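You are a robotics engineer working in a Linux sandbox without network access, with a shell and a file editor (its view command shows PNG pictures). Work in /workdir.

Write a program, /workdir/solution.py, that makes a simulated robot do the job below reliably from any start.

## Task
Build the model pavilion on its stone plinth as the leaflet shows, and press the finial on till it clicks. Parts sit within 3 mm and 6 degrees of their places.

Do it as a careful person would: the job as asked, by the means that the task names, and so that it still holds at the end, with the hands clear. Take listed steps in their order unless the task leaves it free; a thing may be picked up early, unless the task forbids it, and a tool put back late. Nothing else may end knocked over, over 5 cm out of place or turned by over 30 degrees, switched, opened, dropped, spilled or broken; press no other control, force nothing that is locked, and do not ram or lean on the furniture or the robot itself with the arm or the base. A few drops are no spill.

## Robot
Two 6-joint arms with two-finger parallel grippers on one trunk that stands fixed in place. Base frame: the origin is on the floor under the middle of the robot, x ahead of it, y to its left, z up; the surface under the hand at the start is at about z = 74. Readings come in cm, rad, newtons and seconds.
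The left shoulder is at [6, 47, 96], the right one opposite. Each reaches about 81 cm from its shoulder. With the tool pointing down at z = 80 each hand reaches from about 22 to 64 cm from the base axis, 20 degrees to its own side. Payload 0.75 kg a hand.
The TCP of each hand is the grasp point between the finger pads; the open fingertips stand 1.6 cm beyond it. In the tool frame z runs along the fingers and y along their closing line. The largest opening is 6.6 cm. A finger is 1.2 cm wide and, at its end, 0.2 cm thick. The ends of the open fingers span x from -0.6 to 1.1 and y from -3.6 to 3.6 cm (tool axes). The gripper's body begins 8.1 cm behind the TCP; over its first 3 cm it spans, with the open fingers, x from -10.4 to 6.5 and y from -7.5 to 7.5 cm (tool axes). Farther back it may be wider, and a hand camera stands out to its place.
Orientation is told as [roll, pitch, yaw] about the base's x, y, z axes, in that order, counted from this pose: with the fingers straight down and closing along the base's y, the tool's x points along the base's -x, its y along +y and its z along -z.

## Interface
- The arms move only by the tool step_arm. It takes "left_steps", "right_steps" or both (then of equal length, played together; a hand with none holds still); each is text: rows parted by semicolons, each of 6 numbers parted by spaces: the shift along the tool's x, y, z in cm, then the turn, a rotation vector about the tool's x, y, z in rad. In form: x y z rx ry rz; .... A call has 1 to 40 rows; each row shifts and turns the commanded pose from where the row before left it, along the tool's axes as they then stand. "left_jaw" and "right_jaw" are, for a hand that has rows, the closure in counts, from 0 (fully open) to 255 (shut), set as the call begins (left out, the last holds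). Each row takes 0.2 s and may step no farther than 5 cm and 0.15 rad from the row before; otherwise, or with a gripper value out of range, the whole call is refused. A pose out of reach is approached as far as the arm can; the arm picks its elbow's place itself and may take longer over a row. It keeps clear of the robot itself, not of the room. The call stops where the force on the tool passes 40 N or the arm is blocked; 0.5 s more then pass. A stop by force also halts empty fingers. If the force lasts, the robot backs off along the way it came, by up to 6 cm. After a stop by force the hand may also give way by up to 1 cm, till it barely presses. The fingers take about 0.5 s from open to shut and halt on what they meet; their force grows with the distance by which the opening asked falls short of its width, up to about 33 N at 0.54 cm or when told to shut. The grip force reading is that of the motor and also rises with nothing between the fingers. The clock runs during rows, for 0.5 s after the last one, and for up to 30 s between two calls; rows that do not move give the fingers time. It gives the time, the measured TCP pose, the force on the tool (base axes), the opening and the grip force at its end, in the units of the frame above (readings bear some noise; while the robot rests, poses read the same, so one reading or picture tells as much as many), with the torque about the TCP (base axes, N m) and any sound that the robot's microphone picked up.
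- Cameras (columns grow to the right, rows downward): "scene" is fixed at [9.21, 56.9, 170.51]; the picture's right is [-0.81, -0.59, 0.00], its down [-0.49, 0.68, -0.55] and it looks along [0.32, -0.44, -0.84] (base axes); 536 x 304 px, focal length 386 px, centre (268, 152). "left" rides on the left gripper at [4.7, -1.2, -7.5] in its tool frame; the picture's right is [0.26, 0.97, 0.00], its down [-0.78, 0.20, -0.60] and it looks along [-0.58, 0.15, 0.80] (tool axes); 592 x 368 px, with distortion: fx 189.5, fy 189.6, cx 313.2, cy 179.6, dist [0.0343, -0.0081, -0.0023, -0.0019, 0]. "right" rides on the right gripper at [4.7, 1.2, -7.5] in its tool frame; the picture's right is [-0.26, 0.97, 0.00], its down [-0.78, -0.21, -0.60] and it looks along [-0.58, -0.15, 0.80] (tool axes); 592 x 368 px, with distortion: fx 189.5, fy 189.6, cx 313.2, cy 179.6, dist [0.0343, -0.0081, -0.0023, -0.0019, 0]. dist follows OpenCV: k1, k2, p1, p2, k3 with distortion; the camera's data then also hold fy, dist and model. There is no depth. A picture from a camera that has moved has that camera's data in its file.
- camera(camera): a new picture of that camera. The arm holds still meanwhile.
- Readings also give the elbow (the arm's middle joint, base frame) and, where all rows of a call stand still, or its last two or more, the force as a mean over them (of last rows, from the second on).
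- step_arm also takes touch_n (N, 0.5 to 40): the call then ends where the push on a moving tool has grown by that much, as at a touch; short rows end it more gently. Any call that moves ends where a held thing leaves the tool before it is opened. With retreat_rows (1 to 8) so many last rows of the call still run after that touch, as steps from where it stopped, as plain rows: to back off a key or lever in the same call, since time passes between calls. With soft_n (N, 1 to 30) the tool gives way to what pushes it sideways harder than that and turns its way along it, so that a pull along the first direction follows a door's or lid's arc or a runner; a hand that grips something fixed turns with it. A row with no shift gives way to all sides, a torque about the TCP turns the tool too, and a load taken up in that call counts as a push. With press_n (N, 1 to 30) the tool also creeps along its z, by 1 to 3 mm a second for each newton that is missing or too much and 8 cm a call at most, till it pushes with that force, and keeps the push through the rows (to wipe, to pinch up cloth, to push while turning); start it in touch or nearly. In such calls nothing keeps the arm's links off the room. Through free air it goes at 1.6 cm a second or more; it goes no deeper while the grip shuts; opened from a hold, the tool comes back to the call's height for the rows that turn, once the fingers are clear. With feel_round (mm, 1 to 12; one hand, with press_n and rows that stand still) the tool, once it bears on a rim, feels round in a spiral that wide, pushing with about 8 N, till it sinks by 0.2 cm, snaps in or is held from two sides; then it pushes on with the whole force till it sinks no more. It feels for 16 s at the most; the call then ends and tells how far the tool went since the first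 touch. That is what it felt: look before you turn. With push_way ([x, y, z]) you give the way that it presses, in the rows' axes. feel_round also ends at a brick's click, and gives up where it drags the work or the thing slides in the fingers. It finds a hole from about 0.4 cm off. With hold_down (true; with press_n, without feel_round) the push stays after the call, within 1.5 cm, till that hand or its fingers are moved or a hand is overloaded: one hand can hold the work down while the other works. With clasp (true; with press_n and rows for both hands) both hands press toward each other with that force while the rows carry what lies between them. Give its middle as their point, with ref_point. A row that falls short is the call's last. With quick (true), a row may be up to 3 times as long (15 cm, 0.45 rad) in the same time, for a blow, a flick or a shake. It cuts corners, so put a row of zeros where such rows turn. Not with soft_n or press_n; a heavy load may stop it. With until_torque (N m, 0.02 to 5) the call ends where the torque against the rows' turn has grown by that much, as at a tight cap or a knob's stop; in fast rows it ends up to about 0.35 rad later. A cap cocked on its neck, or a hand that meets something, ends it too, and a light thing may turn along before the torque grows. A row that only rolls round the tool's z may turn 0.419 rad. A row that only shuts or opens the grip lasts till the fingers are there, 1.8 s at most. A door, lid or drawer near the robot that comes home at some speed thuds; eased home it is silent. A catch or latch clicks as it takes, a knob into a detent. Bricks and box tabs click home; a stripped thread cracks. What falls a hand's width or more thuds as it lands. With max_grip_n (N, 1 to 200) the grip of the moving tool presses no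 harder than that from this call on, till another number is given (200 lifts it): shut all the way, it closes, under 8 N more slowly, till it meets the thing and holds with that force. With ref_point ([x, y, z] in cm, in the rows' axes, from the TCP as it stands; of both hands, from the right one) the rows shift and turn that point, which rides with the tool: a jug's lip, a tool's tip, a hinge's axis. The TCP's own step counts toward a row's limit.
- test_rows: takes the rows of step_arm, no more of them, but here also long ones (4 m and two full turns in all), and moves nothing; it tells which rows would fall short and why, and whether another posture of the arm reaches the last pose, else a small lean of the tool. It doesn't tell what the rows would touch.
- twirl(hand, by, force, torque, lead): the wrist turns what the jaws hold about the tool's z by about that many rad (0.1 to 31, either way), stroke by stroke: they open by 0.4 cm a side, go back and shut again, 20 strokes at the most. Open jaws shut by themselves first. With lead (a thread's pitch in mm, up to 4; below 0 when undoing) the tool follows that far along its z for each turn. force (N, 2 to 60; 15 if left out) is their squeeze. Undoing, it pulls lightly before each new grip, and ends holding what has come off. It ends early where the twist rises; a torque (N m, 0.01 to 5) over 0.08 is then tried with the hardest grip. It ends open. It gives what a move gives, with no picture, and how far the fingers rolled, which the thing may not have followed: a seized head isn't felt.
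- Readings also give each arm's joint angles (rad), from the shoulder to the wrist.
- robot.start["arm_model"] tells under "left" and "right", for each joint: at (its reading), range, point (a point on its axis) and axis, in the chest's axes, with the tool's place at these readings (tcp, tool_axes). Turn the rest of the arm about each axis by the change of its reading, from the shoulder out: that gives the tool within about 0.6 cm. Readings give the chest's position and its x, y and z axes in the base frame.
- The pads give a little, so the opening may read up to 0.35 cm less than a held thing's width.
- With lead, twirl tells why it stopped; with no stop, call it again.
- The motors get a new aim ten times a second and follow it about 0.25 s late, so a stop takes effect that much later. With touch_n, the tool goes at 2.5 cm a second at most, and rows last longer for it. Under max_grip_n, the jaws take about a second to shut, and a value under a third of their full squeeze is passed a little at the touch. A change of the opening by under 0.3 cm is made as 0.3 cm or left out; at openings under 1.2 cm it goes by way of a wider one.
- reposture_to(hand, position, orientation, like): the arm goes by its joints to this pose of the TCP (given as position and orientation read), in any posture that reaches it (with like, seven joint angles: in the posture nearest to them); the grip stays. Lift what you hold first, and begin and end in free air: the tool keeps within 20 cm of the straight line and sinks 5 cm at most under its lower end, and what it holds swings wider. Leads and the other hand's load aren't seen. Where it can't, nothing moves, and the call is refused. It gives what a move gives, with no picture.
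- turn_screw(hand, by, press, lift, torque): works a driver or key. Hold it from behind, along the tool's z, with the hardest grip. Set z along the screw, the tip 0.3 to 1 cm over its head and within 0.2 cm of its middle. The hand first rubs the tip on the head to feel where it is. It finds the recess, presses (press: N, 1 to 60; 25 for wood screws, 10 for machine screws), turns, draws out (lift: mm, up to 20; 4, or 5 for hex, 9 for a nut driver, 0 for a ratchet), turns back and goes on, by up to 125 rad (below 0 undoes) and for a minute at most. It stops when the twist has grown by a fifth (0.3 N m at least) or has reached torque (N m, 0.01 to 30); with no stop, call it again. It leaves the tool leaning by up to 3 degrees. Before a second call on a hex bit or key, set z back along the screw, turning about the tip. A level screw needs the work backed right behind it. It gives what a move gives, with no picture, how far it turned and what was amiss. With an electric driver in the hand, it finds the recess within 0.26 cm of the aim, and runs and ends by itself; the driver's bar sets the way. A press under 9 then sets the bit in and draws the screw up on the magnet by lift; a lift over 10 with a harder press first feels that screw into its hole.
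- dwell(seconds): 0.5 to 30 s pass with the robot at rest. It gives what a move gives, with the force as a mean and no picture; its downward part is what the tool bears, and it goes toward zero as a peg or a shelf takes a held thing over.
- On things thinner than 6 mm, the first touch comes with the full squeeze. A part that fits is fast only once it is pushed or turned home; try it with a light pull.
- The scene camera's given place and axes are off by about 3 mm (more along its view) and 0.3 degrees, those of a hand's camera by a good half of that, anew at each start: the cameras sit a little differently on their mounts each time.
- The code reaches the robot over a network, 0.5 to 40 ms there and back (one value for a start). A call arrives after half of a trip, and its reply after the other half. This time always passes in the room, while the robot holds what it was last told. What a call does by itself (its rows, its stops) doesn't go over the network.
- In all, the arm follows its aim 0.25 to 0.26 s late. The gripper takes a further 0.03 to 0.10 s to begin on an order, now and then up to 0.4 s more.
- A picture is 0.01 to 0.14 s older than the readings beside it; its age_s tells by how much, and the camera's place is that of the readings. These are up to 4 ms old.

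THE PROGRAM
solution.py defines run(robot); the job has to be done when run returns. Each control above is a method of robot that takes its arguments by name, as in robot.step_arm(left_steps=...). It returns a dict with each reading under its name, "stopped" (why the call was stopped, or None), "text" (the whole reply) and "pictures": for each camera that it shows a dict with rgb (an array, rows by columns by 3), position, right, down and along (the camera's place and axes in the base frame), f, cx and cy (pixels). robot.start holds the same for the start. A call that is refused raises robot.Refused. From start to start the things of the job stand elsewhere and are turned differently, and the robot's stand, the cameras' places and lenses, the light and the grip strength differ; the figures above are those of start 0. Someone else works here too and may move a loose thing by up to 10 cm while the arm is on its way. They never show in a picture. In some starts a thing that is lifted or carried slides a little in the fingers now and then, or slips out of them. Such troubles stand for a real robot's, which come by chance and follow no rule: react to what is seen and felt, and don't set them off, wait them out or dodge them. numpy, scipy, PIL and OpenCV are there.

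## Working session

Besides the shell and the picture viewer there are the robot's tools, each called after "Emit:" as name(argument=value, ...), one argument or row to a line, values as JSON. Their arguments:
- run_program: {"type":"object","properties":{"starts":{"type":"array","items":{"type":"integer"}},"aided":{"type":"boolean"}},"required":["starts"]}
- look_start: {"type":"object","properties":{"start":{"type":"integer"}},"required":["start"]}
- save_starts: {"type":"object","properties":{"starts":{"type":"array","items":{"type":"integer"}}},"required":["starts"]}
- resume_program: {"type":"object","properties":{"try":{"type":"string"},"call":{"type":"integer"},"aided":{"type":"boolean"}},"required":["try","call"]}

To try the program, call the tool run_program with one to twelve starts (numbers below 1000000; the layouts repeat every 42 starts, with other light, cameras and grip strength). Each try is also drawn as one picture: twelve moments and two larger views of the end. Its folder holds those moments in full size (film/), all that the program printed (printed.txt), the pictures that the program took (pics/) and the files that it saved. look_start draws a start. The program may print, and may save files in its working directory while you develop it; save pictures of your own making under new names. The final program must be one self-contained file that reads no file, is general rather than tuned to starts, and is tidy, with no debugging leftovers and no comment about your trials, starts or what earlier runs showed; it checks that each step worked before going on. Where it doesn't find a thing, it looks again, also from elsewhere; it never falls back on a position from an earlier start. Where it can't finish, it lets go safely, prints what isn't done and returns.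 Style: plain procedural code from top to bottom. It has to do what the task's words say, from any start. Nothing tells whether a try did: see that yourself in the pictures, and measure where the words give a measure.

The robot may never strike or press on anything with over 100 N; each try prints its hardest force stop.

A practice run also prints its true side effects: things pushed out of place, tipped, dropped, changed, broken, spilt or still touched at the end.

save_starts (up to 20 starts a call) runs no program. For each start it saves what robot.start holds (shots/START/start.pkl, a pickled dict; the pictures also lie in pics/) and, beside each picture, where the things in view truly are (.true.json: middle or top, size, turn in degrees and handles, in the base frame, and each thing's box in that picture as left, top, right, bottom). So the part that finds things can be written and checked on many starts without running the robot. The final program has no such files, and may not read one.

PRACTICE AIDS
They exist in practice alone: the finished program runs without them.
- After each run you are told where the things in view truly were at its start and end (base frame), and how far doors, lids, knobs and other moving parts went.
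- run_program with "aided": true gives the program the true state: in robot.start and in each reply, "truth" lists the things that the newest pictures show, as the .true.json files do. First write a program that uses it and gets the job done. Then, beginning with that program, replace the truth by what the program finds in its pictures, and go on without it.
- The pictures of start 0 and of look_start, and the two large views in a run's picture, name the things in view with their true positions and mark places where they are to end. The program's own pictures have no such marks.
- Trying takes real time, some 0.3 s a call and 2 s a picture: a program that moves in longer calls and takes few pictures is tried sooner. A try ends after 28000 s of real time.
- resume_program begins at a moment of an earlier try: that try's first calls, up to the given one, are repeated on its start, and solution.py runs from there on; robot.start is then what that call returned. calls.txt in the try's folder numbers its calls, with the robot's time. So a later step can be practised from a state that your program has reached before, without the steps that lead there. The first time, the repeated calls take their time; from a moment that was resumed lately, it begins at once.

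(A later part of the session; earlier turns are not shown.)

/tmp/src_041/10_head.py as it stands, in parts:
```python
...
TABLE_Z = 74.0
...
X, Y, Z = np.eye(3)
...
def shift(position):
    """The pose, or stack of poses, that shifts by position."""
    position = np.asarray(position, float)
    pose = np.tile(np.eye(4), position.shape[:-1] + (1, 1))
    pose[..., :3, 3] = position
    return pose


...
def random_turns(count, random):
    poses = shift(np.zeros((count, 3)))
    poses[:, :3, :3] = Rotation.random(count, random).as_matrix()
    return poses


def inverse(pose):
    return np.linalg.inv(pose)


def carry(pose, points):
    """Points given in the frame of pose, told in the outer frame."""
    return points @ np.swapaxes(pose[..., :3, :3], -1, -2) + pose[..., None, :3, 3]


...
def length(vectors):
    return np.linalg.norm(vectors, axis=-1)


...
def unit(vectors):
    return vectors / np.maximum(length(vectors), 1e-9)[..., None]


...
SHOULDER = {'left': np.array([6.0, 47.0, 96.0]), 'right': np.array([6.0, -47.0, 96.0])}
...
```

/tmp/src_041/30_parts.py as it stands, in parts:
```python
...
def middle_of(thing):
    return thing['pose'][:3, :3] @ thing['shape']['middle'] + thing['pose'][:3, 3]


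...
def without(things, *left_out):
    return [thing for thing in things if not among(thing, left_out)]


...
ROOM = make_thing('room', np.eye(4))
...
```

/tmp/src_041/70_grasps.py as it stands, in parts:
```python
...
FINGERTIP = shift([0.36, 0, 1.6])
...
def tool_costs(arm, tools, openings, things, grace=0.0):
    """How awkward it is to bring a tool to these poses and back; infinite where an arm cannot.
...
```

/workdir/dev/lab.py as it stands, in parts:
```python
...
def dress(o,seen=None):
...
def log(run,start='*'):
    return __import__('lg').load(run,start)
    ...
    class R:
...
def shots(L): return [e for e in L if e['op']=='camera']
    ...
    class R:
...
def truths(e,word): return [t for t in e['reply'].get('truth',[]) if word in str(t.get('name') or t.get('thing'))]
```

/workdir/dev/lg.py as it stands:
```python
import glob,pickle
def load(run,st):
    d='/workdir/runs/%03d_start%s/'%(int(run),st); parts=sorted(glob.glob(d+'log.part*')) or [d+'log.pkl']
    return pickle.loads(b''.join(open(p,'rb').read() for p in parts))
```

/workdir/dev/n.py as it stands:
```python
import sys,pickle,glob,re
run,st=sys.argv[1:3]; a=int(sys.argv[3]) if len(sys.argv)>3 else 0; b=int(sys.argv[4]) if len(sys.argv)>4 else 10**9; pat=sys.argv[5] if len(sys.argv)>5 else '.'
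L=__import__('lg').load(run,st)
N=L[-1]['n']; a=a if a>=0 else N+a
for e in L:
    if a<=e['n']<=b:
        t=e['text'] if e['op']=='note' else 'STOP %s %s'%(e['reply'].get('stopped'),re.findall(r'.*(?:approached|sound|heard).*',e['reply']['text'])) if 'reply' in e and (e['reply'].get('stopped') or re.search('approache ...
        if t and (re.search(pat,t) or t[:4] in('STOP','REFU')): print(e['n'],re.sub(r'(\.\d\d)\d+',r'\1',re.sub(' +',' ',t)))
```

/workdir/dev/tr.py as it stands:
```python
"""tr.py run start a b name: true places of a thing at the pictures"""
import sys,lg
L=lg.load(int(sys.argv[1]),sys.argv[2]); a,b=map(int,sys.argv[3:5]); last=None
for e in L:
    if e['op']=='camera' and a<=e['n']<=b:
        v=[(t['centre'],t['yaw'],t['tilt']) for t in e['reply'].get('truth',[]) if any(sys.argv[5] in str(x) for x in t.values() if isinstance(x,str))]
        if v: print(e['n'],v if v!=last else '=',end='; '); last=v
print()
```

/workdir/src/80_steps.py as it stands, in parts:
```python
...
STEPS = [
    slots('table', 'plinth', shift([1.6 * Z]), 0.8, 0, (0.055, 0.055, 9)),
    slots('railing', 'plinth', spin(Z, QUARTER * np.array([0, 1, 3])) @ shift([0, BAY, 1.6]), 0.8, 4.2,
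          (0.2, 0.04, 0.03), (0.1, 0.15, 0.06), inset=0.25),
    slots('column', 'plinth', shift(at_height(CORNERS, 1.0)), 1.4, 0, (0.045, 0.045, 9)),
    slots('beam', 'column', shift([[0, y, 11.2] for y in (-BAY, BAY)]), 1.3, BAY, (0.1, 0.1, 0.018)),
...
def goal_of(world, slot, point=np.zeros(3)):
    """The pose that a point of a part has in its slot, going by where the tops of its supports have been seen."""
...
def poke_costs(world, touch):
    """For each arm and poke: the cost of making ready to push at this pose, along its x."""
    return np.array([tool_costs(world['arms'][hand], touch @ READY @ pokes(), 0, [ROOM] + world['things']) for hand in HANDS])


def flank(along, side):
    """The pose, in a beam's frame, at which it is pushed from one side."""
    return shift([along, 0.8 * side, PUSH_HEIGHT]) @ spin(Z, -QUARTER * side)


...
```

```bash
cd /workdir/dev; python3 s.py 042 | cut -c1-330; python3 n.py 042 100 0 5000 'inspect beam|look_over' | cut -c1-100 | tail -12
```

```text
86| ta136:v_uv_upv. ra172:pwss. ra222:pwss. ra283:phwss. co359:pv. co412:pv. co458:pv. co517:pv^v. be619:pv. be660:phv. be716:pw^wv.n be805:LkLkLkLkLkLkLkLkLkL FAIL 
100| ta130:v_uv_upv. ra164:phws. ra223:pwss. ra278:pw^wss. co353:pv. co403:phv. co467:pv^v. co564:pv^v. be682:pv. be729:phv. be787:phwv.n be872:pw.n la954:pv. la1016:pv. sm1087:pv^^^v. fi1176:pv<snap>_. 
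126| ta67:pv. ra119:pwss. ra168:pwss. ra215:pws. co267:pv. co326:pv. co378:pv. co422:pv. be491:pv. be535:pv. be578:pw^wvv.nnn be719:pwv.n la812:pv. la880:pv. sm947:pv. fi1015:pv<snap>_. 
129| ta67:pv. ra119:phwss. ra191:pwss. ra250:LPkpwss. co353:pv. co410:pv^v^v. co510:pv^v. co582:pv. be648:phv. be701:pv. be741:pwvv. be797:pwvv.n la904:pv^v. la985:pv. sm1054:pv^v. fi1148:pv<snap>_. 
130| ta67:pv. ra115:phwss. ra175:pwss. ra223:pwss. co272:pv^v. co352:pv. co398:pv. co457:pv. be525:pv. be566:pv. be606:phwv.n be687:pwv.n la772:pv. la834:pv. sm907:pv^v. fi979:pv<snap>_. 
131| ta66:pv. ra106:pwss. ra155:pwss. ra205:pwss. co252:pv. co306:pv. co357:pv. co405:pv. be479:pv. be523:pv. be564:pwv.n be635:pwv.n la727:pv. la799:pv. sm864:pv. fi932:pv<snap>_. 
132| ta67:pv. ra107:pw^ws. ra189:pw^wss. ra258:pwss. co307:pv. co369:pv. co416:pv. co468:pv. be546:pv. be588:pv. be629:pwvv.n be718:pwv.n la824:pv. la892:pv. sm957:pv. fi1037:pv<snap>_. 
133| ta135:v_uv_!upv. ra172:pwss. ra218:phwss. ra283:phws. co347:pv. co392:pv. co443:pv. co494:phv. be582:phv. be643:Lkphv. be761:phwvv.pwv.n be907:phwvv.n la1020:pv. la1082:pv. sm1146:pv. fi1211:pv<snap>_. 
134| ta68:pv. ra109:pwss. ra158:pwss. ra206:phwss. co272:pv. co321:pv. co382:pv. co437:pv. be510:pv. be551:pv. be596:pwv.n be669:pwv.n la767:pv. la837:pv. sm912:pv. fi980:pv<snap>_. 
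137| ta67:pdpv. ra132:pw^wss. ra196:pwss. ra243:phwss. co318:pv. co362:pv. co415:pv. co474:pv. be541:pv^v. be597:phv. be656:phw^wv.n be765:phw^w^wvv.n la923:pv. la985:pv. sm1047:pv. fi1109:pv<snap>_. 
138| ta67:LPkpv. ra155:pwss. ra209:pwss. ra265:pwss. co320:pv. co378:pv. co423:pv. co472:pv. be546:pv. be586:pv. be632:pwvv.n be715:pwv.n la822:pv. la886:pv. sm952:pv^v^v^^v^v^v^v^^v^I.v. fi1249:pv<snap>_. 
140| ta67:pv. ra105:pwss. ra156:pwss. ra210:pw^^^wss. co286:pv. co342:pv. co391:phv. co451:pv. be528:phv. be586:pv. pwvv.nnnnnnpwvv.nnnnnnpwvv.nnnn
1087 look_over[1063] [1] -> [0] 2.1s
1176  inspect beam 0.37 [-0.38 1.72 -0.29] 0.
1176  inspect beam 0.66 [ 1.05 1.41 -0.44] 0.
1176  inspect beam 1. [ 0.83 2.52 -0.57] 0.
1176  inspect beam 1. [ 1.27 0.83 -0.35] 0.
1176 look_over[1151] [1] -> [0] 2.3s
1218 STOP None ['heard: snap']
1246  inspect beam 0.41 [ 0.40 2.49 -0.28 ] 0.
1246  inspect beam 0.62 [ 0.75 1.85 -0.43] 0.
1246  inspect beam 1. [ 1.17 2.75 -0.56] 0.
1246  inspect beam 0.66 [ 1.60 2.01 -0.33] 0.
1246 look_over[1224] [1] -> [1] 2.2s
```

```bash
cd /workdir/dev; python3 n.py 042 100 1240 5000 'inspect' | cut -c1-100; python3 tr.py 042 100 1224 1300 beam | tr ';' '\n' | grep -v '=' | cut -c1-200;  python3 tr.py 042 100 1224 1300 plinth | tr ';' '\n' | grep -v '=' | cut -c1-200; echo; python3 n.py 042 86 800 880 'plan_for|find_in|rake|measure|lose|pick' | cut -c1-150;  python3 tr.py 042 86 800 830 beam | tr ';' '\n' | grep -v '=' | cut -c1-200; echo;  python3 n.py 042 140 620 900 'nudge \[|height|insert |check' | cut -c1-150 | head -50; python3 tr.py 042 140 620 900 beam | tr ';' '\n' | grep -v '=' | cut -c1-200
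```

```text
1246  inspect column 0.95 [0.05 0.07 0.08] 0.
1246  inspect column 1. [-0.35 0.25 -0.00] 0.
1246  inspect column 1. [ 0.01 0.24 -0.26 ] 0.
1246  inspect column 1. [-0.14 0.36 -0.06] 0.
1246  inspect railing 0.9 [ 0.67 0.16 -0.03] 0.
1246  inspect railing 1. [ 0.25 -0.56 -0.17] 0.
1246  inspect railing 0.93 [-0.39 -0.37 -0.09] 0.
1246  inspect table 0.63 [-0.02 -0.08 0.23] 0.
1246  inspect beam 0.41 [ 0.40 2.49 -0.28 ] 0.
1246  inspect beam 0.62 [ 0.75 1.85 -0.43] 0.
1246  inspect large roof 0.70 [ 0.81 1.58 -0.71] 0.
1246  inspect beam 1. [ 1.17 2.75 -0.56] 0.
1246  inspect beam 0.66 [ 1.60 2.01 -0.33] 0.
1246  inspect lantern 0.58 [ 1.40 1.89 -0.51] 0.
1246  inspect small roof 0.69 [ 0.61 1.55 -0.03] 0.
1246  inspect finial 0.72 [0.57 1.18 0.29 ] 0.35
1224 [([49.3, -11.5, 85.9], -175.0, 0), ([48.3, -0.5, 85.9], 5.0, 0), ([54.3, -5.5, 85.8], -85.0, 180), ([43.4, -6.5, 85.9], -85.0, 180)]
 
1224 [([48.9, -7.2, 75.2], 5.0, 0)]
 

805 measure[803] -> [0.94 0.68 0.79] 1.0s
805 plan_for[805] [1] 0.00 -> plan(inf left beam@[65.9 19.4 75.4]) 0.4s
805  rake 15.31 25.95 [-2.98 -2.42 0.76] [-5.79 0.14 0. ] [ 0.51 -0.13 -0.84]
810 measure[809] -> [0. 1.] 0.3s
810 lose[810] beam@[65.9 19.4 75.4] -> None 0.0s
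810 rake[805] beam@[65.9 19.4 75.4] -> True 1.0s
821 find_in[821] [3] beam@[65.9 19.4 75.4] [18] 18 -> (beam@[74.8 23.5 75.4] 0.84) 1.4s
831 find_in[831] [6] beam@[74.8 23.5 75.4] [18] 12 -> (beam@[74.8 23.4 75.4] 0.92) 1.2s
831 plan_for[831] [1] 0.20 -> plan(inf left beam@[74.8 23.4 75.4]) 0.5s
831  rake 29.95 28.28 [9.64 0.21 0.58] [-0.01 -2.8 0. ] [ 0.67 -0.51 -0.52]
834 measure[833] -> [0.73 1. ] 0.1s
840 lose[840] beam@[74.8 23.4 75.4] -> None 0.0s
840 rake[831] beam@[74.8 23.4 75.4] -> True 2.1s
851 find_in[851] [3] beam@[74.8 23.4 75.4] [18] 18 -> (beam@[74.8 22.3 75.4] 0.90) 1.2s
862 find_in[862] [6] beam@[74.8 22.3 75.4] [18] 12 -> (beam@[74.8 22.2 75.4] 0.92) 1.3s
862 plan_for[862] [1] 0.40 -> plan(inf left beam@[74.8 22.2 75.4]) 0.5s
862  rake 30.14 28.37 [9.64 0.21 0.58] [-0.02 -2.8 0. ] [ 0.67 -0.51 -0.52]
865 measure[864] -> [0.68 1. ] 0.1s
871 lose[871] beam@[74.8 22.2 75.4] -> None 0.0s
871 rake[862] beam@[74.8 22.2 75.4] -> True 2.3s
880 find_in[880] [3] beam@[74.8 22.2 75.4] [18] 18 -> (beam@[74.8 21.2 75.4] 0.86) 1.1s
810 [([52.8, -0.7, 85.9], 91.0, 0), ([41.8, -1.0, 85.9], -89.0, 0), ([74.9, 23.3, 74.7], -90.0, 180), ([47.2, 4.6, 85.9], -179.0, 180)]
 

625  height 0.05 [-0.21 0.06 0.40 -3.19 -0.49 -3.02]
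630 check[628] beam@[33.5 -5.3 85.2] beam@ -> None 0.8s
630  height 0.03 [ 0.18 0.09 0.20 -0.38 2.72 11.85]
650  insert 2 False 5.5 [ 2.25 15.88 -19.17 18.74 1.22 -12.06]
654  insert 2 False 5.5 [ -0.06 -0.33 -13.31 -0.70 -0.96 6.21]
678  insert 1 True -5.5 [ 0.22 -0.05 -6.61 5.77 25.66 6.66]
693  insert 1 True -5.5 [ 0.32 0.69 -7.92 5.96 -30.62 16.91]
731 check[729] beam@[41.4 -3.6 87.3] beam@ -> None 1.0s
731  height 0.69 [ 3.25 2.11 6.87 17.74 -11.46 25.30]
739  height 0.74 [ 4.46 4.77 7.31 3.98 -1.04 46.18]
742  nudge [0. 0.8 0.8] [ 0. -1. 0.] 1.58
748 check[746] beam@[41.3 -3.7 87.3] beam@ -> None 1.0s
748  height 0.70 [ 2.84 1.03 6.67 -7.51 13.61 -5.55]
756  height 0.72 [ 2.40 0.69 7.19 -3.81 3.90 -8.16]
759  nudge [0. 0.8 0.8] [ 0. -1. 0.] 1.09
765 check[763] beam@[41. -3.8 87.3] beam@ -> None 2.4s
765  height 0.72 [ 0.34 -0.27 7.03 0.66 3.74 15.92]
773  height 0.77 [ 0.46 -0.16 7.31 3.13 7.5 15.69]
776  nudge [0. 0.8 0.8] [ 0. -1. 0.] 0.99
782 check[780] beam@[41. -3.7 87.3] beam@ -> None 1.1s
782  height 0.76 [ 0.40 0.00 7.14 1.70 9.66 16.10]
790  height 0.75 [ 0.25 0.13 7.29 4.74 1.80 15.51 ]
793  nudge [0. 0.8 0.8] [ 0. -1. 0.] 1.00
799 check[797] beam@[40.9 -3.7 87.3] beam@ -> None 1.7s
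799  height 0.75 [-0.05 0.31 7.23 3.21 4.50 17.92]
807  height 0.76 [ 0.65 1.75 7.24 -6.20 14.48 23.34]
810  nudge [0. 0.8 0.8] [ 0. -1. 0.] 1.07
816 check[814] beam@[40.9 -3.7 87.3] beam@ -> None 3.1s
816  height 0.81 [ 0.60 3.48 7.63 -2.67 12.68 20.91]
824  height 0.73 [ 0.20 0.87 6.69 21.33 -1.22 18.97]
828  nudge [0. 0.8 0.8] [ 0. -1. 0.] 1.10
834 check[832] beam@[40.8 -3.7 87.3] beam@ -> None 1.1s
834  height 0.70 [-1. 0.22 6.51 21.79 -2.92 21.63]
855  insert 2 False 5.5 [ -3.20 -14.76 -19.07 15.58 -2.25 2.44]
858  insert 2 False 5.5 [ -0.17 -1.44 -13.24 -10.83 4.09 6.08]
873  insert 1 True -5.5 [ 0.86 1.08 -8.82 -1.36 0.61 3.80]
884  insert 1 True -5.5 [ 1.43 0.15 -7.61 -0.82 -8.93 16.51]
898 check[896] beam@[40.9 -4.1 87.3] beam@ -> None 1.2s
898  height 0.69 [-1.43 -2.38 6.85 -0.17 -1.33 37.55]
624 [([33.8, -5.3, 85.9], 55.0, 1), ([42.9, -11.6, 85.9], -124.0, 0), ([46.4, 22.1, 74.7], -108.0, 180), ([55.6, 19.7, 74.7], -84.0, 180)]
 629 [([33.9, -5.4, 85.9], 56.0, 0), ([42.9, -11.6, 85.9], -124.0, 0), ([46.4, 22.1, 74.7], -108.0, 180), ([55.6, 19.7, 74.7], -84.0, 180)]
 644 [([33.9, -5.4, 85.9], 56.0, 0), ([42.9, -11.6, 85.9], -124.0, 0), ([43.0, -2.2, 92.3], 146.0, 178), ([55.6, 19.7, 74.7], -84.0, 180)]
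 649 [([33.9, -5.4, 85.9], 56.0, 0), ([42.9, -11.6, 85.9], -124.0, 0), ([42.9, -2.3, 88.8], 145.0, 177), ([55.6, 19.7, 74.7], -84.0, 180)]
 653 [([33.9, -5.4, 85.9], 56.0, 0), ([42.9, -11.6, 85.9], -124.0, 0), ([41.8, -3.6, 88.2], 145.0, 176), ([55.6, 19.7, 74.7], -84.0, 180)]
 677 [([33.9, -5.3, 85.9], 55.0, 0), ([42.9, -11.6, 86.0], -124.0, 2), ([41.8, -3.5, 87.1], 145.0, 178), ([55.6, 19.7, 74.7], -84.0, 180)]
 692 [([33.9, -5.5, 86.3], 54.0, 5), ([42.9, -11.7, 85.9], -125.0, 0), ([41.9, -3.6, 87.0], 145.0, 176), ([55.6, 19.7, 74.7], -84.0, 180)]
 725 [([33.8, -5.6, 86.1], 54.0, 3), ([42.5, -11.4, 87.1], -131.0, 16), ([41.9, -3.7, 86.9], 146.0, 176), ([55.6, 19.7, 74.7], -84.0, 180)]
 730 [([33.9, -5.4, 85.9], 55.0, 0), ([42.4, -11.2, 85.9], -131.0, 1), ([41.7, -3.7, 86.6], 145.0, 179), ([55.6, 19.7, 74.7], -84.0, 180)]
 747 [([33.9, -5.3, 85.9], 55.0, 0), ([42.3, -11.3, 85.9], -131.0, 2), ([41.6, -3.8, 86.6], 143.0, 180), ([55.6, 19.7, 74.7], -84.0, 180)]
 764 [([33.9, -5.3, 85.9], 55.0, 0), ([42.2, -11.3, 85.9], -129.0, 5), ([41.3, -3.9, 86.6], 144.0, 180), ([55.6, 19.7, 74.7], -84.0, 180)]
 798 [([33.9, -5.4, 85.9], 55.0, 0), ([42.2, -11.2, 85.9], -129.0, 5), ([41.3, -3.9, 86.6], 145.0, 180), ([55.6, 19.7, 74.7], -84.0, 180)]
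 815 [([33.9, -5.4, 85.9], 55.0, 0), ([42.1, -11.2, 85.9], -129.0, 5), ([41.2, -3.8, 86.6], 145.0, 180), ([55.6, 19.7, 74.7], -84.0, 180)]
 833 [([33.9, -5.4, 85.9], 55.0, 0), ([42.1, -11.2, 85.9], -129.0, 5), ([41.1, -3.8, 86.6], 145.0, 180), ([55.6, 19.7, 74.7], -84.0, 180)]
 848 [([33.8, -5.4, 85.9], 55.0, 0), ([42.2, -11.2, 85.9], -129.0, 3), ([39.9, -5.8, 92.5], 145.0, 176), ([55.6, 19.7, 74.7], -84.0, 180)]
 854 [([33.8, -5.4, 85.9], 55.0, 0), ([42.2, -11.2, 85.9], -129.0, 3), ([40.0, -5.5, 88.8], 145.0, 177), ([55.6, 19.7, 74.7], -84.0, 180)]
 857 [([33.8, -5.4, 85.9], 55.0, 0), ([42.2, -11.2, 85.9], -129.0, 3), ([41.0, -4.6, 88.2], 145.0, 177), ([55.6, 19.7, 74.7], -84.0, 180)]
 872 [([33.8, -5.4, 85.9], 55.0, 0), ([42.2, -11.2, 85.9], -129.0, 3), ([41.2, -4.4, 87.2], 145.0, 177), ([55.6, 19.7, 74.7], -84.0, 180)]
 883 [([33.8, -5.4, 85.9], 55.0, 0), ([42.3, -11.1, 85.9], -130.0, 4), ([41.2, -4.4, 87.0], 145.0, 176), ([55.6, 19.7, 74.7], -84.0, 180)]
 892 [([33.8, -5.4, 85.9], 55.0, 0), ([42.4, -11.3, 85.9], -131.0, 0), ([41.2, -4.3, 87.2], 146.0, 176), ([55.6, 19.7, 74.7], -84.0, 180)]
 897 [([33.8, -5.4, 85.9], 55.0, 0), ([42.4, -11.3, 85.9], -131.0, 0), ([41.2, -4.2, 86.6], 146.0, 180), ([55.6, 19.7, 74.7], -84.0, 180)]
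 
```

```bash
cd /workdir/dev; python3 n.py 042 140 670 726 'lower|insert ' | cut -c1-150 | sed 's/ lower//; s/\(\.[0-9]\)[0-9]/\1/g' | paste - - ; cat > ub2.py <<'E'
import sys,glob,re,collections
import lg, numpy as np
C=collections.Counter(); X=collections.defaultdict(list)
for run in sys.argv[1:]:
  for d in sorted(glob.glob('/workdir/runs/%s_start*'%run)):
    st=d.split('start')[-1]
    try: L=lg.load(run,st)
    except Exception as e: continue
    s=''; want=False
    for e in L:
        if e['op']!='note': continue
        t=e['text']
        if re.match(r'lower\[\d+\] \w+ \[0.04\d* 0.12',t): s+='a'
        m=re.match(r'lower\[(\d+)\] \w+ \[0.04\d* 0.15',t)
        if m: s+='b' if e['n']-int(m.group(1))<14 else 'B'
        if re.match(r'seat\[',t) and s: s+='.'; want=True
        if re.match(r'nudge\[.*True',t) and s: s+='n'; want=True
        m=re.match(r'\s*height (\S+)',t)
        if m and want: s+=str(int(round(float(m.group(1))/0.7))); want=False
        if re.match(r'fill\[',t):
            if s: C[s]+=1; X[s].append(run+':'+st)
            s=''
for k,v in C.most_common(): print(v,k,X[k][:2] if v<3 else '')
E
python3 ub2.py 034 035 036 037 041 042
```

```text
670  [ 0.4 -0.0 -7.6 11.2 8.4 2.5] True 0	671  [ 1.0 -0.0 -6.3 9.7 4.4 7.8] False 0
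672  [-1.1 0.8 -6.8 15.8 16.7 1.2] False 0.	673  [-0.6 0.3 -8.6 12.5 16.5 -1.5] True 0.
674  [-0.3 0.3 -6.6 12.7 11.5 3.5] True 0	675  [-0.2 0.0 -4.3 10.9 13.5 4.7] True 0
676[654] left [0.0 0.1 0.0] 0.7 0.3 [0. 0.] -> None 0.1s	678  insert 1 True -5.5 [ 0.2 -0.0 -6.6 5.7 25.6 6.6]
679  [ 0.2 -0.0 -6.6 5.7 25.6 6.6] True 0	680  [ 1.1 -0.4 -7.0 3.5 21.5 6.3 ] False 1
681  [ 0.1 1.0 -6.3 5.6 27.7 6.7] True 0	682  [ 0.7 0.3 -6.3 6.0 18.7 13.8] True 1
683  [ 0.8 0.2 -6.4 6.2 14.6 13.7] True 2	684  [ 1.0 0.3 -5.7 4.7 11.5 12.8 ] False 0
685  [-1.1 1.3 -5.6 4.1 25.6 7.8] False 0.	686  [-0.4 1.5 -6.0 5.9 22.6 6.6] True 0.
687  [ 0.7 0.7 -5.5 4.7 12.4 10.8] True 0	688  [ 1.3 0.4 -5.7 3.2 9.4 12.0] False 1
689  [-0.2 1.6 -5.5 6.4 14.4 6.6] True 1.	690  [ 0.0 0.8 -5.8 -0.4 4.0 9.8] True 2.
691[678] left [0.0 0.1 0.0] 0.7 0.0 -> None 0.1s	693  insert 1 True -5.5 [ 0.3 0.6 -7.9 5.9 -30.6 16.9]
694  [ 0.3 0.6 -7.9 5.9 -30.6 16.9] True 0	695  [ 0.7 0.1 -8.2 4.7 -37.8 19.0] False 1
696  [ 0.0 0.5 -8.1 4.6 -35.8 16.9] True 1.	697  [ 0.4 0.2 -8.0 1.7 -43.0 20.3] False 2.
698  [ 0.7 1.2 -8.2 3.0 -45.2 13.5] False 2.	699  [ 0.2 0.2 -8.1 3.0 -45.3 13.4] True 2.
700  [ 1.5 -0.4 -8.7 0.3 -53.5 13.7] False 3.	701  [ 0.3 -0.1 -8.1 4.1 -48.4 12.8] True 0
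702  [ 1.4 -0.5 -8.6 -0.8 -57.8 11.8] False 1	703  [ 0.0 -1.1 -8.1 -5.3 -50.8 12.9] True 0
704  [ 1.4 -0.5 -8.5 -9.0 -56.0 12.8 ] False 1	705  [ 0.5 0.6 -8.1 -6.4 -58.0 13.0] True 1.
706  [ 1.4 -0.2 -8.5 -8.5 -66.1 18.9 ] False 2.	707  [ 0.2 1.2 -8.1 -7.0 -60.1 11.6] True 0
708  [ 0.8 2.6 -8.5 -5.9 -70.5 7.3] False 1	709  [ 0.5 1.4 -8.6 -8.5 -73.1 0.5] False 1.
710  [ 0.5 0.4 -8.5 -5.7 -65.9 -2.9] True 1.	711  [ 0.9 -0.3 -8.7 -8.7 -71.1 1.5] False 2.
712  [ 0.2 -1.0 -8.6 -14.4 -69.4 1.7] True 2.	713  [ 2.0 -1.4 -8.9 -12.6 -71.3 0.5] False 3.
714  [ 1.0 -0.7 -8.7 -12.2 -68.1 2.0] False 3.	715  [ -0.4 -0.0 -8.1 -9.4 -61.9 -0.4] True 0
716  [ 1.2 0.5 -8.3 -16.0 -69.3 1.0 ] False 1	717  [ 0.1 1.1 -8.2 -10.7 -67.0 1.8 ] True 1.
718  [ 0.5 0.6 -8.1 -10.1 -71.3 -1.3] True 2.	719  [ 0.9 -0.3 -8.8 -12.1 -78.5 2.4 ] False 3.
720  [ 0.2 0.0 -8.4 -13.8 -74.6 -0.3] True 0	721  [ 0.7 -0.2 -8.4 -12.2 -76.4 2.5] True 1
722  [ 0.4 -0.3 -8.6 -13.5 -80.6 3.6] True 2	723  [ 1.2 -0.3 -8.8 -13.4 -81.6 3.7] False 3
724[693] left [0.0 0.1 0.0] 0.7 0.0 -> None 0.2s	
31 aB.1n0 
29 ab.1n0 
14 abb.1n0 
7 aab.1n0 
7 abB.1n0 
6 aaB.1n0 
4 aBb.1n0 
4 aaab.1n0 
2 abb.0 ['035:9', '042:129']
1 aBb.2n1n0 ['034:22']
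1 aaaB.1n0 ['034:23']
1 aaBabB.1n0 ['034:28']
1 ab.1n1n1n0 ['034:29']
1 ab.aa...abB.1n0 ['035:10']
1 aaBb.1n0 ['035:31']
1 abab.1n0 ['035:33']
1 aBab.1n0 ['035:38']
1 abb.2n1n0 ['036:45']
1 aBabb.1n0 ['036:46']
1 aBb.0 ['036:53']
1 abb.2abb.1n0 ['036:54']
1 aaBb.2abB.1n0 ['037:51']
1 abb.1aaaBb.1n0 ['037:51']
1 aB.1n1n1n1n1n1n1aBb.1n0 ['037:52']
1 aaaab.1n0 ['037:56']
1 abb.2n2n2n2n2n2n2aBb.1n0 ['037:58']
1 ab.1n1n0 ['037:61']
1 aabb.1n0 ['041:103']
1 aBb.2n2n1n0 ['041:110']
1 a.1n0 ['042:100']
1 aabb.2n2n1n0 ['042:126']
1 abb.1ab.1n0 ['042:133']
1 aaabb.1n0 ['042:137']
```

```bash
cd /workdir/dev; cat > ub3.py <<'E'
exec(open('lab.py').read())
import re,lg
note=lambda *a:None
out=[]
for run in sys.argv[1:]:
  for d in sorted(glob.glob('/workdir/runs/%s_start*'%run)):
    st=d.split('start')[-1]
    try: L=lg.load(run,st)
    except Exception as e: continue
    S=shots(L); upper=False
    for e in L:
        if e['op']!='note': continue
        t=e['text']
        if re.match(r'lower\[\d+\] \w+ \[0.04\d* 0.12',t): upper=True
        m=re.match(r'seat\[(\d+)\]',t)
        if m and upper:
            upper=False
            V=[s for s in S if int(m.group(1))<s['n']<=e['n']]
            H=[s for s in V if any(a['held'] for a in s['world']['arms'].values())]
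            w=dress(H[2]['world']); part=[a['held'] for a in H[-1]['world']['arms'].values() if a['held']][0]
            x=(inverse(w['plinth']['pose'])@part['pose'])[0,3]
            lift=max([t['centre'][2] for s in V for t in truths(s,'beam') if t['tilt']<60 and t['centre'][2]>85]+[0])
            slot=dict(STEPS[4][int(x>0)]); w['things']=[t for t in w['things'] if not any(t is a['held'] for a in w['arms'].values())]
            c={}
            for side in (1,-1):
                inner=abs((slot['place']@shift(0.55*side*Y))[0,3])<5.5
                c[inner]=poke_costs(w, shift(slot['depth'] * Z) @ goal_of(w, slot) @ flank(0, side)).min()
            out.append((abs(x)>5.5,lift,c[True],c[False],run,st))
for o in (False,True):
    v=[x for x in out if x[0]==o]; print('outer' if o else 'inner',len(v),sorted(x[1] for x in v)[-12:])
print([(round(float(x[2]),1),round(float(x[3]),1),x[5]) for x in sorted(out,key=lambda x:x[3]-x[2])[:25]])
E
python3 ub3.py 034 035 036 037 041 042; grep -n "def pokes" -B2 -A10 ../src/70_grasps.py
```

```text
inner 59 [85.9, 85.9, 85.9, 85.9, 85.9, 85.9, 85.9, 85.9, 85.9, 85.9, 85.9, 85.9]
outer 82 [86.0, 86.0, 86.0, 86.0, 86.0, 86.1, 86.1, 86.1, 86.1, 86.2, 86.7, 87.1]
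[(inf, 0.0, '63'), (inf, 0.0, '105'), (inf, 0.0, '110'), (1.6, 0.0, '59'), (0.7, 0.0, '103'), (0.6, 0.0, '19'), (0.5, 0.0, '100'), (0.5, 0.0, '100'), (0.5, 0.0, '58'), (0.3, 0.0, '23'), (0.3, 0.0, '18'), (0.3, 0.0, '102'), (0.2, 0.0, '60'), (0.2, 0.0, '60'), (0.2, 0.0, '54'), (0.2, 0.0, '138'), (0.1, 0.0, '94'), (0.1, 0.0, '130'), (0.1, 0.0, '46'), (0.1, 0.0, '10'), (0.1, 0.0, '52'), (0.1, 0.0, '52'), (0.1, 0.0, '97'), (0.1, 0.0, '104'), (0.1, 0.0, '115')]
47-
48-@functools.cache
49:def pokes():
50-    """Tool poses in which the shut fingertips, coming along x, are the first to touch a face at the origin."""
51-    turns = random_turns(8000, np.random.default_rng(0))
52-    turns = turns[turns[:, 0, 2] > 0.45]
53-    return turns @ shift(-np.clip(turns[:, 0, :3] / 0.3, -1, 1) * [0.5, 0.2, 0]) @ inverse(FINGERTIP)
54-
55-
56-def tool_costs(arm, tools, openings, things, grace=0.0):
57-    """How awkward it is to bring a tool to these poses and back; infinite where an arm cannot.
58-
59-    With grace, the margins that are kept in planning may be used up.
```

```bash
cd /workdir/dev; python3 - <<'E'
import sys,glob,re,collections,lg,numpy as np
H=collections.defaultdict(list); R={'railing':4.2,'beam':5.5,'large roof':4.6,'lantern':2.1,'small roof':1.7}
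for run in '034 035 036 037 041 042'.split():
  for d in sorted(glob.glob('/workdir/runs/%s_start*'%run)):
    st=d.split('start')[-1]
    try: L=lg.load(run,st)
    except Exception as e: continue
    for e in L:
        if e['op']!='note': continue
        m=re.match(r'\s*height (\S+) \[(.*)\]',e['text'])
        if m: last=np.array(m.group(2).split(),float)
        m=re.match(r'fill\[\d+\] (.*)@ -> True',e['text'])
        if m: H[m.group(1)].append((round(float(np.hypot(*last[:2])+abs(last[5])/100*R.get(m.group(1),0)),1),st))
for k,v in H.items(): print(k,sorted(v)[-5:])
E
cat > far.py <<'E'
exec(open('lab.py').read())
L=log('042','86'); e=[s for s in shots(L) if s['n']==834][0]; w=dress(e['world'])
part=[t for t in w['things'] if t['kind']=='beam' and 'site' not in t][0]; arm=w['arms']['left']
others=[ROOM]+without(w['things'],part)
print(part['pose'].round(2), [(t['kind'],t['pose'][:2,3].round()) for t in others if 'site' not in t])
for d in (66,68,70,72,74,76,78):
    way=unit((middle_of(part)+5*Y-SHOULDER['left'])*[1,1,0]); tip=(SHOULDER['left']+d*way)*[1,1,0]+(TABLE_Z+0.5)*Z
    turns=random_turns(40000,np.random.default_rng(0)); turns=turns[turns[:,2,2]<-0.2]
    tools=shift(tip)@turns@inverse(FINGERTIP); c=tool_costs(arm,tools,0,others); ok=np.isfinite(c)
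    sl=np.degrees(np.arccos(-turns[ok,2,2]))
    print(d,ok.sum(),c.min(),sl.min(initial=99).round(),sl.max(initial=0).round())
print(length((carry(part['pose'],part['shape']['points'])-SHOULDER['left'])[:,:2]).min())
E
python3 far.py; sed -n 1,21p ../src/50_motion.py
```

```text
table [(1.0, '60'), (1.2, '110'), (1.2, '132'), (1.2, '137'), (1.2, '38')]
railing [(1.8, '27'), (1.8, '30'), (1.9, '86'), (2.0, '55'), (2.2, '85')]
column [(1.3, '43'), (1.9, '140'), (2.0, '134'), (2.0, '134'), (2.2, '33')]
beam [(1.4, '18'), (1.4, '32'), (1.4, '56'), (1.5, '129'), (2.1, '100')]
large roof [(3.9, '126'), (4.3, '25'), (4.9, '134'), (5.9, '100'), (6.0, '48')]
lantern [(1.1, '56'), (1.2, '29'), (1.2, '50'), (1.2, '54'), (1.2, '93')]
small roof [(2.0, '58'), (2.2, '131'), (2.4, '115'), (3.4, '44'), (4.1, '54')]
finial [(2.1, '59'), (2.2, '105'), (2.2, '50'), (2.6, '48'), (2.7, '55')]
[[ 0.    1.    0.02 74.85]
 [ 1.   -0.   -0.   23.44]
 [-0.    0.02 -1.   75.37]
 [ 0.    0.    0.    1.  ]] [('room', array([0., 0.])), ('leaflet', array([ 72., -14.])), ('large roof', array([ 54., -26.])), ('small roof', array([ 38., -30.])), ('lantern', array([ 49., -44.])), ('finial', array([ 62., -46.]))]
66 1265 0.5559244855141336 18.0 58.0
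68 847 0.8474285710139484 25.0 58.0
70 447 1.3010439782935501 32.0 58.0
72 76 1.912624388561959 41.0 58.0
74 0 inf 99.0 0.0
76 0 inf 99.0 0.0
78 0 inf 99.0 0.0
69.92493547743364
# ---------------------------------------------------------------- moving

LOWEST = np.array([-1.9, -1.5, 0.5, -2.85, 0.3, -2.9])
HIGHEST = np.array([1.9, 1.19, 2.9, 2.85, 2.1, 2.9])
EASY_MARGIN = np.array([0.3, 0.3, 0.7, 1.0, 0.4, 0.5])
DRAWN_IN = np.array([0.0, -0.35, 1.75, 0.0, 1.45, 0.0])
USUAL_LAG = np.array([0.005, 0.012, 0.009, 0.0025, 0.0025, 0.006])
STIFFNESS = np.array([43, 265, 227, 78, 37, 10.4]) * 100  # N cm / rad
SCATTER = np.array([0.001, 0.0017, 0.0025, 0.001, 0.0015, 0.001])


class Slipped(Exception):
    """A part has left the fingers."""


def strain(joints, grace=0.0):
    """How near postures are to the joints' limits; infinite where they are beyond them by more than grace."""
    margin = np.minimum(joints - LOWEST, HIGHEST - joints) / EASY_MARGIN
    return np.where(margin.min(-1) < -grace, np.inf, (np.maximum(1 - margin, 0) ** 2).sum(-1))
```

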